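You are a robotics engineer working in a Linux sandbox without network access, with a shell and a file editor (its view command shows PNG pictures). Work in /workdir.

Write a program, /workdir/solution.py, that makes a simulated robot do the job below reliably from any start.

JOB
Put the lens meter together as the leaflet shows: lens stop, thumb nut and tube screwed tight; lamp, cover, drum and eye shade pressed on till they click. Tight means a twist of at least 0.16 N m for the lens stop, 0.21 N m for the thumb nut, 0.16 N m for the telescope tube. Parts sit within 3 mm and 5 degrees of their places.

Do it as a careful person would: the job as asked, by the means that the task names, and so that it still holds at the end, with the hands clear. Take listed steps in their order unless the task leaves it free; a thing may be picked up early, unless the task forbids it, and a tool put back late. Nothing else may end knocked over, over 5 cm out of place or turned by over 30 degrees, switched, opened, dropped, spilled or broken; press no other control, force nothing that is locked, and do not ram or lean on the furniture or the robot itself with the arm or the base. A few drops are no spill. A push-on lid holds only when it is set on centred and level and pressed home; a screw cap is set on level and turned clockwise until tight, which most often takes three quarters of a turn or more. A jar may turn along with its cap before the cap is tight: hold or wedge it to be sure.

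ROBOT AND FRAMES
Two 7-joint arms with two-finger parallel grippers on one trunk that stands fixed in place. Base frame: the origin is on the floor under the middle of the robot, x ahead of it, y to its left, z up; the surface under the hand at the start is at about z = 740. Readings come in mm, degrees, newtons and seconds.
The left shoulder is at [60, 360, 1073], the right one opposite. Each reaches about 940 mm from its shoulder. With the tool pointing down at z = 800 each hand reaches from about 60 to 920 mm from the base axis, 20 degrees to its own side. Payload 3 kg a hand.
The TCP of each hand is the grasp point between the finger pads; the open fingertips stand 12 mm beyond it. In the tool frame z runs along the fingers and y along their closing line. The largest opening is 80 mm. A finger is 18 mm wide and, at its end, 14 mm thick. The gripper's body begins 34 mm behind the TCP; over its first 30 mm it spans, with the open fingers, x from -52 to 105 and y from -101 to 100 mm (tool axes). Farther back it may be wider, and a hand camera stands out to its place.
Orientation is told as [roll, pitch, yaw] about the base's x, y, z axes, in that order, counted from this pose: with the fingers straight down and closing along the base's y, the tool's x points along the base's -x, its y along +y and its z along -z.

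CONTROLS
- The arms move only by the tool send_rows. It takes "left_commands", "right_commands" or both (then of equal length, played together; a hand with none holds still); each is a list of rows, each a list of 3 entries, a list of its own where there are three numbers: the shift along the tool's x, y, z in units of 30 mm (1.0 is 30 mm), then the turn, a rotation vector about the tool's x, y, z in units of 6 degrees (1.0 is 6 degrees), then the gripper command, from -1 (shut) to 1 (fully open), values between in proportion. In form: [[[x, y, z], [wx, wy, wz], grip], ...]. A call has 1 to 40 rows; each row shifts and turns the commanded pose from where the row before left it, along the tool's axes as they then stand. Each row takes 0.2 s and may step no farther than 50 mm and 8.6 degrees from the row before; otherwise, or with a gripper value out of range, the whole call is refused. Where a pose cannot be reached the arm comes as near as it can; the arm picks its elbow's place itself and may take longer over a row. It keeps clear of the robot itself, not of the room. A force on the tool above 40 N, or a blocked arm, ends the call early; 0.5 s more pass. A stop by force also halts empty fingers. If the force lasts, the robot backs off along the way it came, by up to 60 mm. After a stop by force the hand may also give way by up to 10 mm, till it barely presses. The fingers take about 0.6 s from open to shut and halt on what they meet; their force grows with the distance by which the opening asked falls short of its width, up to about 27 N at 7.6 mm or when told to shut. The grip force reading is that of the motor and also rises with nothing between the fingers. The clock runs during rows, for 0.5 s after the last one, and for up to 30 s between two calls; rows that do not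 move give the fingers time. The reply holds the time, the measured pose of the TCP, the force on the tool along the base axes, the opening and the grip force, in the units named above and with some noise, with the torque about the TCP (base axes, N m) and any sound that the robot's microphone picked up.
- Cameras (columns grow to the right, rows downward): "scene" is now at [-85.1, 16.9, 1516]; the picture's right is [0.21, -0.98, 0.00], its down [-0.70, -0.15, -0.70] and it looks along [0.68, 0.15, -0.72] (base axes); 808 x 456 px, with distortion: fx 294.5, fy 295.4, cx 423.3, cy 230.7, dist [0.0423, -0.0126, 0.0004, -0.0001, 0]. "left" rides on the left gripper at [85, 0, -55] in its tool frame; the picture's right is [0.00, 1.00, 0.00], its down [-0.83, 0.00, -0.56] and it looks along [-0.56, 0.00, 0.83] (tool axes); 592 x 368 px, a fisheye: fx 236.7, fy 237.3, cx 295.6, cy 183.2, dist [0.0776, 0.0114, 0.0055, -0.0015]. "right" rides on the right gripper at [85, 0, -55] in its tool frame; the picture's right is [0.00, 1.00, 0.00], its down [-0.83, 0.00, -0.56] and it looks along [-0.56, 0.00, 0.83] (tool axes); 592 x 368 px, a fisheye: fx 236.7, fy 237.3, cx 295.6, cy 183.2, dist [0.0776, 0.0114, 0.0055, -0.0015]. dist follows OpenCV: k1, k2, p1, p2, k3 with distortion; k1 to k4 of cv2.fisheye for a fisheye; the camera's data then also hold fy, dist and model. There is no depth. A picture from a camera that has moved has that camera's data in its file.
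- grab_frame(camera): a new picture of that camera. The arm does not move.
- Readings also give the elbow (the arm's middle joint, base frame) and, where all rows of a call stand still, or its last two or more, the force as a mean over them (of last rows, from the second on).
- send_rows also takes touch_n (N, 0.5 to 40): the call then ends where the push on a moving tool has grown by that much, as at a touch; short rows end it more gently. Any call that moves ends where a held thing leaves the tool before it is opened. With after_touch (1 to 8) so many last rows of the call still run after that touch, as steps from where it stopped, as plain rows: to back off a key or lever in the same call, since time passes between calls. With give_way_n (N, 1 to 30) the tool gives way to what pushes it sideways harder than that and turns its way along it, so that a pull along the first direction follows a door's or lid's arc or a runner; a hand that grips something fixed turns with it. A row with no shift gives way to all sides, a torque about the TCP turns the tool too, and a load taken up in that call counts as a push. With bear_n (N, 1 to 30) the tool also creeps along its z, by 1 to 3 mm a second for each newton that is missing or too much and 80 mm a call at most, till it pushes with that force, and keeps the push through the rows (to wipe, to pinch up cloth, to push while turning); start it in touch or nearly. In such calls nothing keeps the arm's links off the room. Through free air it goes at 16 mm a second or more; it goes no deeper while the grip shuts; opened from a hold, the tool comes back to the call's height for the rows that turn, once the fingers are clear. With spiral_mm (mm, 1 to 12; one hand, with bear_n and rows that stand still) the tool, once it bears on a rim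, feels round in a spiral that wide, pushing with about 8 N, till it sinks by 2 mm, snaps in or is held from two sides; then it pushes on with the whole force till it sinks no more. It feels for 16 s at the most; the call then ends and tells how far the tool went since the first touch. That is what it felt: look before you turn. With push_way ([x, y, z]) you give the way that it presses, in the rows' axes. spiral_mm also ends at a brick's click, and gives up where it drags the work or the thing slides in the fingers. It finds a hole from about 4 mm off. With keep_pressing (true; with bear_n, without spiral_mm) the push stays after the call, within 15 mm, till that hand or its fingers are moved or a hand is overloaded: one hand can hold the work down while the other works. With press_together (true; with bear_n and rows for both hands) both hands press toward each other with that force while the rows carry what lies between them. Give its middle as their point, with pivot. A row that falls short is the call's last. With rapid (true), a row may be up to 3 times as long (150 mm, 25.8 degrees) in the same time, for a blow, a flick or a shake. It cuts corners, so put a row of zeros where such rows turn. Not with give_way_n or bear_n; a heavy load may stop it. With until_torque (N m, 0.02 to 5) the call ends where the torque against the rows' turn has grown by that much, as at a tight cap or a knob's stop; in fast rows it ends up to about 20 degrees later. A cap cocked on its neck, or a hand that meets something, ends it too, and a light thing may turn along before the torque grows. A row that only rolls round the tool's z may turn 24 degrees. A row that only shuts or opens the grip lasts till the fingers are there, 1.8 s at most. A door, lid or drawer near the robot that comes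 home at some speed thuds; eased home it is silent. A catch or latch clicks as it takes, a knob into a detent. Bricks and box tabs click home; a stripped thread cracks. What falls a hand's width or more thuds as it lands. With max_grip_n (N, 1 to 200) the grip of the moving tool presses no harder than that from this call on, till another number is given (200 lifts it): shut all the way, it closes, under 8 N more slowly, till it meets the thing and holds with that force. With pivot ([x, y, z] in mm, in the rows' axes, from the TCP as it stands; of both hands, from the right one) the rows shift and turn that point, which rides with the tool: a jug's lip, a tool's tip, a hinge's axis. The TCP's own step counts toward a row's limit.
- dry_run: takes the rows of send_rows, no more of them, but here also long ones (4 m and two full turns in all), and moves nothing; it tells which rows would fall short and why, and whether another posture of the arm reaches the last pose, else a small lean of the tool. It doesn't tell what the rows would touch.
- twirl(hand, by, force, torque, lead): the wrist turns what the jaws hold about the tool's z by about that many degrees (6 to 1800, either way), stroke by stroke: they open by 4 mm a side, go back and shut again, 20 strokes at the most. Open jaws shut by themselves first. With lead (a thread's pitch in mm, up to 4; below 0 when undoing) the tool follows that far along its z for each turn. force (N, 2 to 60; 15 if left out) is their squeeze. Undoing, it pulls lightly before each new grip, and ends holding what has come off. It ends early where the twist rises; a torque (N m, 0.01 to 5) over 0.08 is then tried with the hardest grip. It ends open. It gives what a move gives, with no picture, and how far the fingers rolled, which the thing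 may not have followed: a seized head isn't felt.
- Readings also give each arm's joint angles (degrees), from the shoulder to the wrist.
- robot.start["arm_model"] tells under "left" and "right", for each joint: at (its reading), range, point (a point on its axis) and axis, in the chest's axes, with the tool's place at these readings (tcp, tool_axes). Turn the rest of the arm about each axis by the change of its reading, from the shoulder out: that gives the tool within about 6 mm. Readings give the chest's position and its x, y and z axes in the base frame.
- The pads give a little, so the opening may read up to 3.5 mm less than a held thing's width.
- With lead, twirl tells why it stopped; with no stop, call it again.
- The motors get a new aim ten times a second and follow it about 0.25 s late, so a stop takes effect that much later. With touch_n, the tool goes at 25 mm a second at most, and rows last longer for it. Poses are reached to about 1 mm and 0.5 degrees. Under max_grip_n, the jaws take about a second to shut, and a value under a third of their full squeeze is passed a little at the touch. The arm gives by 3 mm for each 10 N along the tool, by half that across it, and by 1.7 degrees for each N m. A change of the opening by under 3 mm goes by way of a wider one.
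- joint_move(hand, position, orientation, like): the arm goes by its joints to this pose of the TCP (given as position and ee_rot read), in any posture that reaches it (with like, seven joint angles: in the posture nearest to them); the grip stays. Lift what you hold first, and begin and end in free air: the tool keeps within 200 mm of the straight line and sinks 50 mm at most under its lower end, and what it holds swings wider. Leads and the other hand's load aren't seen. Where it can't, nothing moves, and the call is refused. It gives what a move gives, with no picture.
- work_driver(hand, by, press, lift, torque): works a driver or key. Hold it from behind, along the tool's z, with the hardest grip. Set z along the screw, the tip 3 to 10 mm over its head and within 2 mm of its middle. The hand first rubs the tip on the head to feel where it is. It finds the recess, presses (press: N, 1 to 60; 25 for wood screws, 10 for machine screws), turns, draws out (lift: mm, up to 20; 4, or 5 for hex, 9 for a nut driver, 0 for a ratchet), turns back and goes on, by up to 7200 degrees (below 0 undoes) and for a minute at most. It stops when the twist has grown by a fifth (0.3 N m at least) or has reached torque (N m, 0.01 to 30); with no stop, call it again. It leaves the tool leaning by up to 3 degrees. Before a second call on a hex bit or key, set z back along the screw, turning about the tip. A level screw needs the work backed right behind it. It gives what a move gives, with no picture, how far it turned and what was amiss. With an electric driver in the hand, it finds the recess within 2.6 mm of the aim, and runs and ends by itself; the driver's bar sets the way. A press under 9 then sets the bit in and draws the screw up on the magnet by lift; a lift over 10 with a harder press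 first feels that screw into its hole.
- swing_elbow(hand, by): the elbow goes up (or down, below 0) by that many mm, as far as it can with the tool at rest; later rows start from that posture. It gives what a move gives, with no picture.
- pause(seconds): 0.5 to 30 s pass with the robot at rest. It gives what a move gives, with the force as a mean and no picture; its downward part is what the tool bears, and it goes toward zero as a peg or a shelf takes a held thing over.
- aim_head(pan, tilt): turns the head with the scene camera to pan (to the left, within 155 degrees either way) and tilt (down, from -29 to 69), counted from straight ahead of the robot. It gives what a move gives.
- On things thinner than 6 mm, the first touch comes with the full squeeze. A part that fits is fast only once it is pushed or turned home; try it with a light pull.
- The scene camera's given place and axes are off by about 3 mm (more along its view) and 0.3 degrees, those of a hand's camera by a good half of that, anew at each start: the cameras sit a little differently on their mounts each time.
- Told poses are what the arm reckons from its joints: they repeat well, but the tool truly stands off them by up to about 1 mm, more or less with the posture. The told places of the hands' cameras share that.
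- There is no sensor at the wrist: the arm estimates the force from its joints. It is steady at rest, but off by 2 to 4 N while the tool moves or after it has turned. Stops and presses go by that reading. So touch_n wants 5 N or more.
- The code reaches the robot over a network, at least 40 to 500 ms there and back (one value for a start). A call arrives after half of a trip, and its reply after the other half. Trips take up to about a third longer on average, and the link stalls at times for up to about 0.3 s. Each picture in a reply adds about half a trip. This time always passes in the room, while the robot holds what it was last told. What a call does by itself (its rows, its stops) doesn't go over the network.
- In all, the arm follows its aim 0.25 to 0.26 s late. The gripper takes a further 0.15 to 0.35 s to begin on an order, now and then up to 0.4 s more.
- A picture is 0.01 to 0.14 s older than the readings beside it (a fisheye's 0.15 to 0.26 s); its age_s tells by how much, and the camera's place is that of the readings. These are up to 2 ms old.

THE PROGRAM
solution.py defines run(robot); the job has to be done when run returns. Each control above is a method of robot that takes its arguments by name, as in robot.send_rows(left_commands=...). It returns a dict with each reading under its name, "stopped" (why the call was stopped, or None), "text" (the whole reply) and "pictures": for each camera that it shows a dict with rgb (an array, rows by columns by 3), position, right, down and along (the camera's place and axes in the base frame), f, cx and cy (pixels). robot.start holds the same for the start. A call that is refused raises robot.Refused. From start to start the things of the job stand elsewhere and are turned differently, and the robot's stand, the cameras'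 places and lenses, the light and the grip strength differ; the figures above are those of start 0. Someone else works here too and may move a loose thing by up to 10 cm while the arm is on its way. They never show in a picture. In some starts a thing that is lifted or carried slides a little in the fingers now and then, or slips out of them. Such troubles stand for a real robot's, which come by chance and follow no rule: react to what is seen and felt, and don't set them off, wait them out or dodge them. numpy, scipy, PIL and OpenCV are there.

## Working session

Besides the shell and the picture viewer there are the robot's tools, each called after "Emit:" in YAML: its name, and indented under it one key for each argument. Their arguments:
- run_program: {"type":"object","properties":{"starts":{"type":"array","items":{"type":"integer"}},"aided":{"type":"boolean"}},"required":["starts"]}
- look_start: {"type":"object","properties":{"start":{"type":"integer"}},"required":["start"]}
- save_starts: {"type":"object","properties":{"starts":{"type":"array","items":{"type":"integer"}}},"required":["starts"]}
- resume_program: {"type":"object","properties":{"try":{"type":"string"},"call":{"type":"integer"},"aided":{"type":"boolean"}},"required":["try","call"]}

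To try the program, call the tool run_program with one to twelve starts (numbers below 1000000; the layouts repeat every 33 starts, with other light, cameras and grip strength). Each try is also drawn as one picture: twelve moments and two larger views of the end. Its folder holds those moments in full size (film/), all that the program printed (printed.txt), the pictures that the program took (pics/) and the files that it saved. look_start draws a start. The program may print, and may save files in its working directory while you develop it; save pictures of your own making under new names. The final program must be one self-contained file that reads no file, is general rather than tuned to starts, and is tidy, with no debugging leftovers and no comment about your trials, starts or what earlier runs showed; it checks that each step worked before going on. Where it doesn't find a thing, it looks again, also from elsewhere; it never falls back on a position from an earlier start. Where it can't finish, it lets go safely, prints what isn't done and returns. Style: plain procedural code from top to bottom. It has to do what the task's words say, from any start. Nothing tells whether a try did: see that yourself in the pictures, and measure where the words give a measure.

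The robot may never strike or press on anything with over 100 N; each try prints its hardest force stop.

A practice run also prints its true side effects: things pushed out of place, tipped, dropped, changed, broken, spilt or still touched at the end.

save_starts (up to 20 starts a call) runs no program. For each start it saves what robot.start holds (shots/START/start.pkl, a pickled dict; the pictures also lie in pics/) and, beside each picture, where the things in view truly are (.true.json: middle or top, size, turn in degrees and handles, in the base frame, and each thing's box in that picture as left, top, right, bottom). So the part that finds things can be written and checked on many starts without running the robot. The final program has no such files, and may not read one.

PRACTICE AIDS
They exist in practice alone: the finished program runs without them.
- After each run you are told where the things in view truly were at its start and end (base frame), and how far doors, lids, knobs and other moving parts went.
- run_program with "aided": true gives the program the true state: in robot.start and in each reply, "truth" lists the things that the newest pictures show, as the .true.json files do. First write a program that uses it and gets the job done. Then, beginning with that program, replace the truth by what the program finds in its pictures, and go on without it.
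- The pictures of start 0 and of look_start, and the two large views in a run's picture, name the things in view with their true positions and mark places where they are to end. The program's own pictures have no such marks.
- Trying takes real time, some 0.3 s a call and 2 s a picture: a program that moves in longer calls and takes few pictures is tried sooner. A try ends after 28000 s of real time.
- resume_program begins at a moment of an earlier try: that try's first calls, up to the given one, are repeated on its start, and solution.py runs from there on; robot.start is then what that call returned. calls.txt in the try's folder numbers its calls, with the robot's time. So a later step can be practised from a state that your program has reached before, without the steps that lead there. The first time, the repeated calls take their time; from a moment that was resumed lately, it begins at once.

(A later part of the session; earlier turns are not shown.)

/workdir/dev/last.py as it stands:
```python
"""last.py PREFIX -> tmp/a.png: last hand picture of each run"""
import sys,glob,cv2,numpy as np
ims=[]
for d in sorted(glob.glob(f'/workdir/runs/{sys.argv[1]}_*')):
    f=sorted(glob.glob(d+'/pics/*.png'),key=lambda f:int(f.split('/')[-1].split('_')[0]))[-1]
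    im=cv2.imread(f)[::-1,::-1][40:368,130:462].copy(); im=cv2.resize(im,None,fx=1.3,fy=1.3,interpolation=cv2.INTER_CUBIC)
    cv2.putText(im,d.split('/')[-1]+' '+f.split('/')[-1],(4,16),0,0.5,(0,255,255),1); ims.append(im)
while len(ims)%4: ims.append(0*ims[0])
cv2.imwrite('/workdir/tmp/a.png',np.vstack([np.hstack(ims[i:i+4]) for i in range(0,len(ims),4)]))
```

Emit:
run_program:
  starts: [177,178,179,180,181,182,183,184,185,186,187,188]

```text
start 177: the program ran to its end; ended at 965 s after 583 calls; force stops 0; side effects: none; picture: runs/034_start177/film.png
truly, at the start (base frame, mm): meter base middle [684.0, 31.0, 823.0], turned -96.0 degrees; battery middle [543.0, 159.0, 764.0], turned -159.0 degrees; battery middle [678.0, 351.0, 764.0], turned 30.0 degrees; axis wheel middle [611.0, 271.0, 746.0], turned -79.0 degrees; marker pad middle [690.0, 272.0, 747.0], turned -114.0 degrees; lens table middle [828.0, 356.0, 749.0], turned 180.0 degrees; marker arm middle [520.0, 20.0, 750.0], turned 17.0 degrees; marker pin middle [788.0, 214.0, 753.0], turned 154.0 degrees; marker pin middle [469.0, 262.0, 753.0], turned -61.0 degrees; marker pin middle [469.0, 50.0, 753.0], turned -109.0 degrees; telescope bridge middle [553.0, -133.0, 753.0], turned 89.0 degrees; eyepiece middle [658.0, -282.0, 756.0], turned -105.0 degrees; battery cover middle [746.0, 167.0, 751.0], turned -78.0 degrees; target lamp middle [865.0, 228.0, 752.0], turned 40.0 degrees; lens stop middle [628.0, 387.0, 762.0], turned 176.0 degrees; power drum middle [622.0, 153.0, 750.0], turned -17.0 degrees
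truly, at the end (base frame, mm): meter base middle [684.0, 31.0, 823.0], turned -96.0 degrees; axis wheel middle [678.0, 32.0, 786.0], turned 36.0 degrees; marker pad middle [637.0, -22.0, 787.0], turned -96.0 degrees; lens table middle [714.0, 28.0, 837.0], turned 84.0 degrees; marker arm middle [650.0, -24.0, 821.0], turned -96.0 degrees; marker pin middle [655.0, -24.0, 824.0], turned 161.0 degrees; marker pin middle [617.0, -20.0, 823.0], turned -39.0 degrees; marker pin middle [636.0, -22.0, 824.0], turned -62.0 degrees; telescope bridge middle [717.0, 27.0, 878.0], turned -96.0 degrees; eyepiece middle [677.0, 32.0, 913.0], turned -71.0 degrees; battery cover middle [620.0, 82.0, 792.0], turned -96.0 degrees; lens stop middle [677.0, 32.0, 815.0], turned 150.0 degrees; power drum middle [679.0, 86.0, 790.0], turned -3.0 degrees; thumb nut middle [755.0, 24.0, 898.0], turned 105.0 degrees; telescope tube middle [677.0, 32.0, 889.0], turned 12.0 degrees; eye shade middle [677.0, 32.0, 931.0], turned 40.0 degrees
All done.

start 178: the program ran to its end; ended at 1405 s after 731 calls; force stops 0; side effects: none; picture: runs/034_start178/film.png
truly, at the start (base frame, mm): meter base middle [654.0, 55.0, 823.0], turned -92.0 degrees; battery middle [646.0, 418.0, 764.0], turned -71.0 degrees; battery middle [647.0, 359.0, 764.0], turned -118.0 degrees; axis wheel middle [623.0, 292.0, 746.0], turned -160.0 degrees; marker pad middle [887.0, 286.0, 747.0], turned 121.0 degrees; lens table middle [768.0, 425.0, 749.0], turned -39.0 degrees; marker arm middle [489.0, 59.0, 750.0], turned -14.0 degrees; marker pin middle [511.0, -18.0, 753.0], turned 100.0 degrees; marker pin middle [638.0, -61.0, 753.0], turned -160.0 degrees; marker pin middle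 [559.0, 385.0, 753.0], turned 28.0 degrees; telescope bridge middle [575.0, -140.0, 753.0], turned -76.0 degrees; eyepiece middle [680.0, -135.0, 756.0], turned 161.0 degrees; battery cover middle [500.0, 146.0, 751.0], turned -17.0 degrees; target lamp middle [573.0, 182.0, 752.0], turned 25.0 degrees; lens stop middle [696.0, 223.0, 762.0], turned 65.0 degrees; power drum middle [795.0, 274.0, 750.0], turned -179.0 degrees
truly, at the end (base frame, mm): meter base middle [655.0, 55.0, 823.0], turned -92.0 degrees; axis wheel middle [648.0, 54.0, 786.0], turned -71.0 degrees; marker pad middle [612.0, -1.0, 787.0], turned 88.0 degrees; lens table middle [685.0, 54.0, 837.0], turned 88.0 degrees; marker arm middle [625.0, -2.0, 821.0], turned -92.0 degrees; marker pin middle [630.0, -2.0, 824.0], turned 51.0 degrees; marker pin middle [592.0, 0.0, 823.0], turned 117.0 degrees; marker pin middle [611.0, -1.0, 824.0], turned 28.0 degrees; telescope bridge middle [689.0, 54.0, 878.0], turned -92.0 degrees; eyepiece middle [648.0, 55.0, 913.0], turned -171.0 degrees; battery cover middle [588.0, 100.0, 792.0], turned -92.0 degrees; target lamp middle [648.0, 55.0, 805.0], turned 23.0 degrees; lens stop middle [648.0, 55.0, 815.0], turned 83.0 degrees; power drum middle [646.0, 109.0, 790.0], turned 129.0 degrees; thumb nut middle [726.0, 52.0, 898.0], turned 108.0 degrees; telescope tube middle [648.0, 55.0, 889.0], turned 22.0 degrees
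Setback: the bridge is not where it was.
All done.

start 179: the program ran to its end; ended at 1012 s after 634 calls; force stops 0; side effects: none; picture: runs/034_start179/film.png
truly, at the start (base frame, mm): meter base middle [630.0, -167.0, 823.0], turned -89.0 degrees; battery middle [498.0, -76.0, 764.0], turned 8.0 degrees; battery middle [713.0, 60.0, 764.0], turned -113.0 degrees; axis wheel middle [810.0, -45.0, 746.0], turned 166.0 degrees; marker pad middle [721.0, 197.0, 747.0], turned 78.0 degrees; lens table middle [631.0, 146.0, 749.0], turned 168.0 degrees; marker arm middle [465.0, -284.0, 750.0], turned 48.0 degrees; marker pin middle [672.0, 104.0, 753.0], turned -143.0 degrees; marker pin middle [633.0, 10.0, 753.0], turned -147.0 degrees; marker pin middle [509.0, 56.0, 753.0], turned 41.0 degrees; telescope bridge middle [546.0, -378.0, 753.0], turned -94.0 degrees; eyepiece middle [576.0, -473.0, 756.0], turned -88.0 degrees; battery cover middle [452.0, -207.0, 751.0], turned -171.0 degrees; target lamp middle [832.0, 70.0, 752.0], turned 10.0 degrees; lens stop middle [577.0, 46.0, 762.0], turned 135.0 degrees; power drum middle [453.0, -144.0, 750.0], turned -59.0 degrees
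truly, at the end (base frame, mm): meter base middle [631.0, -167.0, 823.0], turned -90.0 degrees; axis wheel middle [625.0, -167.0, 786.0], turned 176.0 degrees; marker pad middle [589.0, -224.0, 787.0], turned 90.0 degrees; lens table middle [661.0, -167.0, 837.0], turned 90.0 degrees; marker arm middle [603.0, -224.0, 821.0], turned -90.0 degrees; marker pin middle [608.0, -224.0, 824.0], turned 101.0 degrees; marker pin middle [589.0, -224.0, 824.0], turned -169.0 degrees; marker pin middle [570.0, -224.0, 823.0], turned 79.0 degrees; telescope bridge middle [664.0, -167.0, 878.0], turned -90.0 degrees; eyepiece middle [623.0, -167.0, 913.0], turned -58.0 degrees; battery cover middle [562.0, -123.0, 792.0], turned -90.0 degrees; lens stop middle [624.0, -167.0, 815.0], turned 135.0 degrees; power drum middle [620.0, -113.0, 790.0], turned -79.0 degrees; thumb nut middle [702.0, -167.0, 898.0], turned -167.0 degrees; telescope tube middle [624.0, -167.0, 889.0], turned 73.0 degrees; eye shade middle [623.0, -167.0, 931.0], turned -130.0 degrees
All done.

start 180: the program ran to its end; ended at 1124 s after 613 calls; force stops 0; side effects: none; picture: runs/034_start180/film.png
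truly, at the start (base frame, mm): meter base middle [640.0, -113.0, 823.0], turned -91.0 degrees; battery middle [701.0, 123.0, 764.0], turned 50.0 degrees; battery middle [544.0, 216.0, 764.0], turned 127.0 degrees; axis wheel middle [764.0, 38.0, 746.0], turned -8.0 degrees; marker pad middle [499.0, -53.0, 747.0], turned 59.0 degrees; lens table middle [811.0, 152.0, 749.0], turned -159.0 degrees; marker arm middle [704.0, -378.0, 750.0], turned -95.0 degrees; marker pin middle [632.0, 5.0, 753.0], turned 126.0 degrees; marker pin middle [586.0, 236.0, 753.0], turned -154.0 degrees; marker pin middle [689.0, 186.0, 753.0], turned -91.0 degrees; telescope bridge middle [616.0, -474.0, 753.0], turned 11.0 degrees; eyepiece middle [492.0, -428.0, 756.0], turned -94.0 degrees; battery cover middle [622.0, 50.0, 751.0], turned -171.0 degrees; target lamp middle [650.0, 171.0, 752.0], turned -177.0 degrees; lens stop middle [578.0, 166.0, 762.0], turned -18.0 degrees; power drum middle [695.0, -282.0, 750.0], turned 134.0 degrees
truly, at the end (base frame, mm): meter base middle [640.0, -113.0, 823.0], turned -91.0 degrees; axis wheel middle [633.0, -114.0, 786.0], turned 15.0 degrees; marker pad middle [596.0, -170.0, 787.0], turned 88.0 degrees; lens table middle [670.0, -114.0, 837.0], turned 89.0 degrees; marker arm middle [611.0, -171.0, 821.0], turned -91.0 degrees; marker pin middle [577.0, -170.0, 823.0], turned -153.0 degrees; marker pin middle [596.0, -170.0, 824.0], turned -146.0 degrees; marker pin middle [615.0, -170.0, 824.0], turned -85.0 degrees; telescope bridge middle [674.0, -114.0, 878.0], turned -92.0 degrees; eyepiece middle [633.0, -113.0, 913.0], turned -65.0 degrees; battery cover middle [572.0, -69.0, 792.0], turned -92.0 degrees; lens stop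 middle [633.0, -113.0, 815.0], turned -19.0 degrees; power drum middle [630.0, -59.0, 790.0], turned -87.0 degrees; thumb nut middle [711.0, -114.0, 898.0], turned 144.0 degrees; telescope tube middle [633.0, -113.0, 889.0], turned -170.0 degrees; eye shade middle [633.0, -113.0, 931.0], turned 121.0 degrees
Setback: the bridge slipped.
All done.

start 181: the program ran to its end; ended at 1568 s after 766 calls; force stops 0; side effects: none; picture: runs/034_start181/film.png
truly, at the start (base frame, mm): meter base middle [675.0, -24.0, 823.0], turned -84.0 degrees; battery middle [568.0, 88.0, 764.0], turned -100.0 degrees; battery middle [594.0, 183.0, 764.0], turned -99.0 degrees; axis wheel middle [669.0, 330.0, 746.0], turned -163.0 degrees; marker pad middle [682.0, 169.0, 747.0], turned -90.0 degrees; lens table middle [621.0, 269.0, 749.0], turned 174.0 degrees; marker arm middle [736.0, -173.0, 750.0], turned -46.0 degrees; marker pin middle [519.0, 59.0, 753.0], turned -162.0 degrees; marker pin middle [492.0, -50.0, 753.0], turned 64.0 degrees; marker pin middle [813.0, 314.0, 753.0], turned 128.0 degrees; telescope bridge middle [528.0, -205.0, 753.0], turned -84.0 degrees; eyepiece middle [742.0, -249.0, 756.0], turned -118.0 degrees; battery cover middle [474.0, 342.0, 751.0], turned 121.0 degrees; target lamp middle [723.0, 231.0, 752.0], turned 82.0 degrees; lens stop middle [530.0, 13.0, 762.0], turned 27.0 degrees; power drum middle [730.0, 120.0, 750.0], turned -77.0 degrees
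truly, at the end (base frame, mm): meter base middle [675.0, -24.0, 823.0], turned -83.0 degrees; axis wheel middle [669.0, -25.0, 786.0], turned 124.0 degrees; marker pad middle [639.0, -86.0, 787.0], turned -84.0 degrees; lens table middle [705.0, -21.0, 837.0], turned 97.0 degrees; marker arm middle [654.0, -85.0, 821.0], turned -83.0 degrees; marker pin middle [640.0, -87.0, 824.0], turned 100.0 degrees; marker pin middle [659.0, -84.0, 824.0], turned 84.0 degrees; marker pin middle [621.0, -89.0, 823.0], turned 74.0 degrees; telescope bridge middle [708.0, -20.0, 878.0], turned -84.0 degrees; eyepiece middle [668.0, -25.0, 913.0], turned -102.0 degrees; battery cover middle [601.0, 11.0, 792.0], turned 96.0 degrees; lens stop middle [668.0, -25.0, 815.0], turned 41.0 degrees; power drum middle [658.0, 29.0, 790.0], turned -71.0 degrees; thumb nut middle [745.0, -16.0, 898.0], turned -46.0 degrees; telescope tube middle [668.0, -25.0, 889.0], turned 84.0 degrees; eye shade middle [668.0, -25.0, 931.0], turned -133.0 degrees
Setback: the pad is not where it was.
Setback: the nut slipped.
Setback: the nut slipped.
Setback: the nut slipped.
All done.

start 182: the program ran to its end; ended at 1027 s after 577 calls; force stops 0; side effects: none; picture: runs/034_start182/film.png
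truly, at the start (base frame, mm): meter base middle [650.0, 8.0, 823.0], turned -93.0 degrees; battery middle [558.0, -109.0, 764.0], turned -109.0 degrees; battery middle [570.0, 203.0, 764.0], turned -40.0 degrees; axis wheel middle [784.0, 178.0, 746.0], turned -141.0 degrees; marker pad middle [719.0, 333.0, 747.0], turned -133.0 degrees; lens table middle [707.0, 275.0, 749.0], turned 0.0 degrees; marker arm middle [682.0, -164.0, 750.0], turned 163.0 degrees; marker pin middle [502.0, 21.0, 753.0], turned -103.0 degrees; marker pin middle [476.0, -14.0, 753.0], turned -78.0 degrees; marker pin middle [618.0, 238.0, 753.0], turned 36.0 degrees; telescope bridge middle [550.0, -232.0, 753.0], turned -98.0 degrees; eyepiece middle [748.0, -130.0, 756.0], turned -148.0 degrees; battery cover middle [495.0, -102.0, 751.0], turned -15.0 degrees; target lamp middle [472.0, 92.0, 752.0], turned 14.0 degrees; lens stop middle [585.0, 321.0, 762.0], turned 24.0 degrees; power drum middle [674.0, 212.0, 750.0], turned 160.0 degrees
truly, at the end (base frame, mm): meter base middle [650.0, 8.0, 823.0], turned -93.0 degrees; axis wheel middle [644.0, 8.0, 786.0], turned 176.0 degrees; marker pad middle [605.0, -49.0, 787.0], turned 87.0 degrees; lens table middle [680.0, 6.0, 837.0], turned -93.0 degrees; marker arm middle [619.0, -49.0, 821.0], turned -93.0 degrees; marker pin middle [605.0, -48.0, 824.0], turned -126.0 degrees; marker pin middle [624.0, -49.0, 824.0], turned -121.0 degrees; marker pin middle [586.0, -47.0, 823.0], turned 42.0 degrees; telescope bridge middle [684.0, 6.0, 878.0], turned -93.0 degrees; eyepiece middle [643.0, 8.0, 913.0], turned -92.0 degrees; battery cover middle [583.0, 54.0, 792.0], turned 87.0 degrees; lens stop middle [643.0, 8.0,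 815.0], turned -9.0 degrees; power drum middle [642.0, 62.0, 790.0], turned 108.0 degrees; thumb nut middle [721.0, 4.0, 898.0], turned 14.0 degrees; telescope tube middle [643.0, 9.0, 889.0], turned -138.0 degrees; eye shade middle [643.0, 8.0, 931.0], turned -44.0 degrees
All done.

start 183: the program ran to its end; ended at 1243 s after 693 calls; force stops 0; side effects: none; picture: runs/034_start183/film.png
truly, at the start (base frame, mm): meter base middle [678.0, -22.0, 823.0], turned -87.0 degrees; battery middle [566.0, 212.0, 764.0], turned -29.0 degrees; battery middle [523.0, 66.0, 764.0], turned 110.0 degrees; axis wheel middle [523.0, -32.0, 746.0], turned 65.0 degrees; marker pad middle [659.0, 341.0, 747.0], turned -17.0 degrees; lens table middle [868.0, 228.0, 749.0], turned 147.0 degrees; marker arm middle [664.0, -129.0, 750.0], turned -90.0 degrees; marker pin middle [746.0, 85.0, 753.0], turned 85.0 degrees; marker pin middle [612.0, -163.0, 753.0], turned -131.0 degrees; marker pin middle [574.0, 283.0, 753.0], turned 160.0 degrees; telescope bridge middle [577.0, -236.0, 753.0], turned -90.0 degrees; eyepiece middle [681.0, -183.0, 756.0], turned -7.0 degrees; battery cover middle [610.0, 129.0, 751.0], turned 56.0 degrees; target lamp middle [640.0, 265.0, 752.0], turned 54.0 degrees; lens stop middle [810.0, 113.0, 762.0], turned -7.0 degrees; power drum middle [656.0, 212.0, 750.0], turned -145.0 degrees
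truly, at the end (base frame, mm): meter base middle [678.0, -22.0, 823.0], turned -87.0 degrees; axis wheel middle [672.0, -22.0, 786.0], turned 68.0 degrees; marker pad middle [639.0, -82.0, 787.0], turned -87.0 degrees; lens table middle [708.0, -21.0, 837.0], turned 93.0 degrees; marker arm middle [653.0, -81.0, 821.0], turned -87.0 degrees; marker pin middle [620.0, -83.0, 823.0], turned 166.0 degrees; marker pin middle [658.0, -81.0, 824.0], turned 142.0 degrees; marker pin middle [639.0, -82.0, 824.0], turned 173.0 degrees; telescope bridge middle [712.0, -20.0, 878.0], turned -87.0 degrees; eyepiece middle [672.0, -22.0, 913.0], turned -44.0 degrees; battery cover middle [607.0, 17.0, 792.0], turned 93.0 degrees; lens stop middle [671.0, -22.0, 815.0], turned 26.0 degrees; power drum middle [664.0, 31.0, 790.0], turned 168.0 degrees; thumb nut middle [749.0, -19.0, 898.0], turned -78.0 degrees; telescope tube middle [671.0, -22.0, 889.0], turned -13.0 degrees; eye shade middle [672.0, -22.0, 931.0], turned -26.0 degrees
Setback: the table slipped.
Setback: the arm slipped.
All done.

start 184: the program ran to its end; ended at 1191 s after 636 calls; force stops 0; side effects: none; picture: runs/034_start184/film.png
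truly, at the start (base frame, mm): meter base middle [664.0, -10.0, 823.0], turned -90.0 degrees; battery middle [536.0, 51.0, 764.0], turned 67.0 degrees; battery middle [793.0, 49.0, 764.0], turned 72.0 degrees; axis wheel middle [608.0, 209.0, 746.0], turned -99.0 degrees; marker pad middle [823.0, 250.0, 747.0], turned 54.0 degrees; lens table middle [786.0, 128.0, 749.0], turned 170.0 degrees; marker arm middle [497.0, -104.0, 750.0], turned -167.0 degrees; marker pin middle [589.0, 271.0, 753.0], turned 77.0 degrees; marker pin middle [507.0, 322.0, 753.0], turned 56.0 degrees; marker pin middle [577.0, 311.0, 753.0], turned 112.0 degrees; telescope bridge middle [563.0, -243.0, 753.0], turned 62.0 degrees; eyepiece middle [693.0, -207.0, 756.0], turned 61.0 degrees; battery cover middle [731.0, 251.0, 751.0], turned -125.0 degrees; target lamp middle [562.0, 104.0, 752.0], turned 68.0 degrees; lens stop middle [508.0, -7.0, 762.0], turned 162.0 degrees; power drum middle [655.0, 302.0, 750.0], turned 155.0 degrees
truly, at the end (base frame, mm): meter base middle [664.0, -10.0, 823.0], turned -90.0 degrees; axis wheel middle [657.0, -10.0, 786.0], turned -98.0 degrees; marker pad middle [622.0, -68.0, 787.0], turned 89.0 degrees; lens table middle [694.0, -11.0, 837.0], turned -90.0 degrees; marker arm middle [636.0, -68.0, 821.0], turned -90.0 degrees; marker pin middle [641.0, -68.0, 824.0], turned 79.0 degrees; marker pin middle [603.0, -69.0, 823.0], turned 126.0 degrees; marker pin middle [622.0, -68.0, 824.0], turned 124.0 degrees; telescope bridge middle [697.0, -10.0, 878.0], turned -90.0 degrees; eyepiece middle [657.0, -10.0, 913.0], turned 81.0 degrees; battery cover middle [595.0, 33.0, 792.0], turned -90.0 degrees; lens stop middle [657.0, -10.0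, 815.0], turned 152.0 degrees; power drum middle [653.0, 44.0, 790.0], turned 105.0 degrees; thumb nut middle [735.0, -10.0, 898.0], turned -104.0 degrees; telescope tube middle [657.0, -10.0, 889.0], turned 22.0 degrees; eye shade middle [657.0, -10.0, 931.0], turned 47.0 degrees
Setback: the arm is not where it was.
All done.

start 185: the program ran to its end; ended at 1122 s after 624 calls; force stops 0; side effects: none; picture: runs/034_start185/film.png
truly, at the start (base frame, mm): meter base middle [664.0, 40.0, 823.0], turned -90.0 degrees; battery middle [704.0, 259.0, 764.0], turned 108.0 degrees; battery middle [498.0, 36.0, 764.0], turned -72.0 degrees; axis wheel middle [802.0, 263.0, 746.0], turned -134.0 degrees; marker pad middle [712.0, 342.0, 747.0], turned -43.0 degrees; lens table middle [616.0, 210.0, 749.0], turned -90.0 degrees; marker arm middle [742.0, -213.0, 750.0], turned -3.0 degrees; marker pin middle [544.0, 372.0, 753.0], turned 119.0 degrees; marker pin middle [667.0, -114.0, 753.0], turned -176.0 degrees; marker pin middle [539.0, 116.0, 753.0], turned 55.0 degrees; telescope bridge middle [563.0, -132.0, 753.0], turned 67.0 degrees; eyepiece middle [630.0, -271.0, 756.0], turned -160.0 degrees; battery cover middle [688.0, 198.0, 751.0], turned 168.0 degrees; target lamp middle [467.0, 325.0, 752.0], turned -60.0 degrees; lens stop middle [598.0, 391.0, 762.0], turned -120.0 degrees; power drum middle [588.0, 327.0, 750.0], turned 103.0 degrees
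truly, at the end (base frame, mm): meter base middle [664.0, 40.0, 823.0], turned -90.0 degrees; axis wheel middle [657.0, 40.0, 786.0], turned -144.0 degrees; marker pad middle [621.0, -18.0, 787.0], turned -91.0 degrees; lens table middle [694.0, 40.0, 837.0], turned -90.0 degrees; marker arm middle [636.0, -17.0, 821.0], turned -90.0 degrees; marker pin middle [622.0, -17.0, 824.0], turned 79.0 degrees; marker pin middle [641.0, -17.0, 824.0], turned 124.0 degrees; marker pin middle [603.0, -17.0, 823.0], turned 86.0 degrees; telescope bridge middle [698.0, 40.0, 878.0], turned -90.0 degrees; eyepiece middle [657.0, 40.0, 913.0], turned -140.0 degrees; battery cover middle [595.0, 83.0, 792.0], turned -91.0 degrees; lens stop middle [657.0, 40.0, 815.0], turned 140.0 degrees; power drum middle [653.0, 94.0, 790.0], turned 13.0 degrees; thumb nut middle [735.0, 40.0, 898.0], turned -80.0 degrees; telescope tube middle [657.0, 40.0, 889.0], turned -162.0 degrees; eye shade middle [657.0, 40.0, 931.0], turned -44.0 degrees
Setback: the pad is not where it was.
All done.

start 186: the program ran to its end; ended at 1389 s after 656 calls; force stops 0; side effects: none; picture: runs/034_start186/film.png
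truly, at the start (base frame, mm): meter base middle [640.0, -147.0, 823.0], turned -90.0 degrees; battery middle [861.0, -71.0, 764.0], turned 64.0 degrees; battery middle [430.0, 139.0, 764.0], turned -117.0 degrees; axis wheel middle [578.0, 28.0, 746.0], turned -158.0 degrees; marker pad middle [713.0, -20.0, 747.0], turned 32.0 degrees; lens table middle [834.0, 80.0, 749.0], turned 69.0 degrees; marker arm middle [637.0, -423.0, 750.0], turned 173.0 degrees; marker pin middle [510.0, -60.0, 753.0], turned 65.0 degrees; marker pin middle [527.0, 176.0, 753.0], turned 90.0 degrees; marker pin middle [671.0, -338.0, 753.0], turned 51.0 degrees; telescope bridge middle [501.0, -370.0, 753.0], turned -89.0 degrees; eyepiece middle [546.0, -272.0, 756.0], turned 150.0 degrees; battery cover middle [459.0, -122.0, 751.0], turned -17.0 degrees; target lamp middle [555.0, 98.0, 752.0], turned 53.0 degrees; lens stop middle [636.0, 155.0, 762.0], turned -95.0 degrees; power drum middle [800.0, -62.0, 750.0], turned 108.0 degrees
truly, at the end (base frame, mm): meter base middle [641.0, -147.0, 823.0], turned -91.0 degrees; axis wheel middle [635.0, -147.0, 786.0], turned -109.0 degrees; marker pad middle [599.0, -203.0, 787.0], turned 89.0 degrees; lens table middle [672.0, -148.0, 837.0], turned 89.0 degrees; marker arm middle [612.0, -204.0, 821.0], turned -91.0 degrees; marker pin middle [579.0, -202.0, 823.0], turned -78.0 degrees; marker pin middle [617.0, -203.0, 824.0], turned 36.0 degrees; marker pin middle [598.0, -203.0, 824.0], turned 100.0 degrees; telescope bridge middle [675.0, -147.0, 878.0], turned -92.0 degrees; eyepiece middle [634.0, -146.0, 913.0], turned 139.0 degrees; battery cover middle [573.0, -102.0, 792.0], turned 89.0 degrees; lens stop middle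 [634.0, -146.0, 815.0], turned -127.0 degrees; power drum middle [631.0, -92.0, 790.0], turned 127.0 degrees; thumb nut middle [712.0, -148.0, 898.0], turned 35.0 degrees; telescope tube middle [634.0, -146.0, 889.0], turned 1.0 degrees; eye shade middle [634.0, -146.0, 931.0], turned -124.0 degrees
All done.

start 187: the program ran to its end; ended at 1442 s after 751 calls; force stops 1, the hardest at 40 N; side effects: none; picture: runs/034_start187/film.png
truly, at the start (base frame, mm): meter base middle [527.0, -356.0, 823.0], turned 96.0 degrees; battery middle [540.0, -96.0, 764.0], turned -84.0 degrees; battery middle [644.0, -232.0, 764.0], turned -153.0 degrees; axis wheel middle [517.0, -486.0, 746.0], turned -88.0 degrees; marker pad middle [756.0, -26.0, 747.0], turned -18.0 degrees; lens table middle [691.0, -114.0, 749.0], turned 146.0 degrees; marker arm middle [689.0, -346.0, 750.0], turned -177.0 degrees; marker pin middle [582.0, -103.0, 753.0], turned 85.0 degrees; marker pin middle [636.0, -177.0, 753.0], turned -113.0 degrees; marker pin middle [469.0, -29.0, 753.0], turned -47.0 degrees; telescope bridge middle [585.0, -574.0, 753.0], turned -95.0 degrees; eyepiece middle [683.0, -693.0, 756.0], turned 45.0 degrees; battery cover middle [452.0, -564.0, 751.0], turned 121.0 degrees; target lamp middle [571.0, -238.0, 752.0], turned -58.0 degrees; lens stop middle [528.0, -46.0, 762.0], turned 20.0 degrees; power drum middle [754.0, -246.0, 750.0], turned 155.0 degrees
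truly, at the end (base frame, mm): meter base middle [523.0, -356.0, 823.0], turned 94.0 degrees; axis wheel middle [529.0, -356.0, 786.0], turned -24.0 degrees; marker pad middle [561.0, -296.0, 787.0], turned 94.0 degrees; lens table middle [493.0, -359.0, 837.0], turned 94.0 degrees; marker arm middle [547.0, -297.0, 821.0], turned 94.0 degrees; marker pin middle [561.0, -296.0, 824.0], turned 60.0 degrees; marker pin middle [542.0, -297.0, 824.0], turned -141.0 degrees; marker pin middle [580.0, -294.0, 823.0], turned -121.0 degrees; telescope bridge middle [490.0, -358.0, 878.0], turned 94.0 degrees; eyepiece middle [530.0, -355.0, 913.0], turned 77.0 degrees; battery cover middle [595.0, -394.0, 792.0], turned -86.0 degrees; lens stop middle [530.0, -356.0, 815.0], turned 49.0 degrees; power drum middle [538.0, -409.0, 790.0], turned 18.0 degrees; thumb nut middle [452.0, -361.0, 898.0], turned -92.0 degrees; telescope tube middle [530.0, -355.0, 889.0], turned 154.0 degrees; eye shade middle [530.0, -355.0, 931.0], turned -39.0 degrees
Setback: the stop slipped.
Setback: the eyepiece is not where it was.
All done.

start 188: the program ran to its end; ended at 1081 s after 625 calls; force stops 0; side effects: none; picture: runs/034_start188/film.png
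truly, at the start (base frame, mm): meter base middle [604.0, 34.0, 823.0], turned -92.0 degrees; battery middle [611.0, 218.0, 764.0], turned -171.0 degrees; battery middle [675.0, 322.0, 764.0], turned -165.0 degrees; axis wheel middle [551.0, 279.0, 746.0], turned 2.0 degrees; marker pad middle [736.0, 191.0, 747.0], turned 93.0 degrees; lens table middle [576.0, 351.0, 749.0], turned -175.0 degrees; marker arm middle [646.0, -230.0, 750.0], turned 90.0 degrees; marker pin middle [635.0, 182.0, 753.0], turned -130.0 degrees; marker pin middle [670.0, 239.0, 753.0], turned -103.0 degrees; marker pin middle [549.0, -90.0, 753.0], turned -178.0 degrees; telescope bridge middle [500.0, -182.0, 753.0], turned -67.0 degrees; eyepiece middle [505.0, -83.0, 756.0], turned 76.0 degrees; battery cover middle [561.0, 162.0, 751.0], turned -87.0 degrees; target lamp middle [439.0, 320.0, 752.0], turned 147.0 degrees; lens stop middle [450.0, 104.0, 762.0], turned -62.0 degrees; power drum middle [822.0, 132.0, 750.0], turned -77.0 degrees
truly, at the end (base frame, mm): meter base middle [604.0, 34.0, 823.0], turned -92.0 degrees; axis wheel middle [597.0, 35.0, 786.0], turned -11.0 degrees; marker pad middle [559.0, -22.0, 787.0], turned 87.0 degrees; lens table middle [633.0, 33.0, 837.0], turned -92.0 degrees; marker arm middle [573.0, -23.0, 821.0], turned -92.0 degrees; marker pin middle [559.0, -22.0, 824.0], turned -55.0 degrees; marker pin middle [578.0, -23.0, 824.0], turned -96.0 degrees; marker pin middle [540.0, -21.0, 823.0], turned 129.0 degrees; telescope bridge middle [637.0, 32.0, 878.0], turned -92.0 degrees; eyepiece middle [596.0, 34.0, 913.0], turned 94.0 degrees; battery cover middle [537.0, 80.0, 792.0], turned -92.0 degrees; lens stop middle [597.0,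 34.0, 815.0], turned -64.0 degrees; power drum middle [595.0, 89.0, 790.0], turned -50.0 degrees; thumb nut middle [675.0, 31.0, 898.0], turned 129.0 degrees; telescope tube middle [596.0, 34.0, 889.0], turned 7.0 degrees; eye shade middle [596.0, 34.0, 931.0], turned -115.0 degrees
Setback: the table is not where it was.
All done.
```

```bash
cd /workdir && cmp solution.py tmp/final034.py && echo same && python dev/last.py 034 && ls -la tmp/a.png
```

```text
same
-rw-r--r-- 1 agent agent 3254926 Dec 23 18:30 tmp/a.png
```

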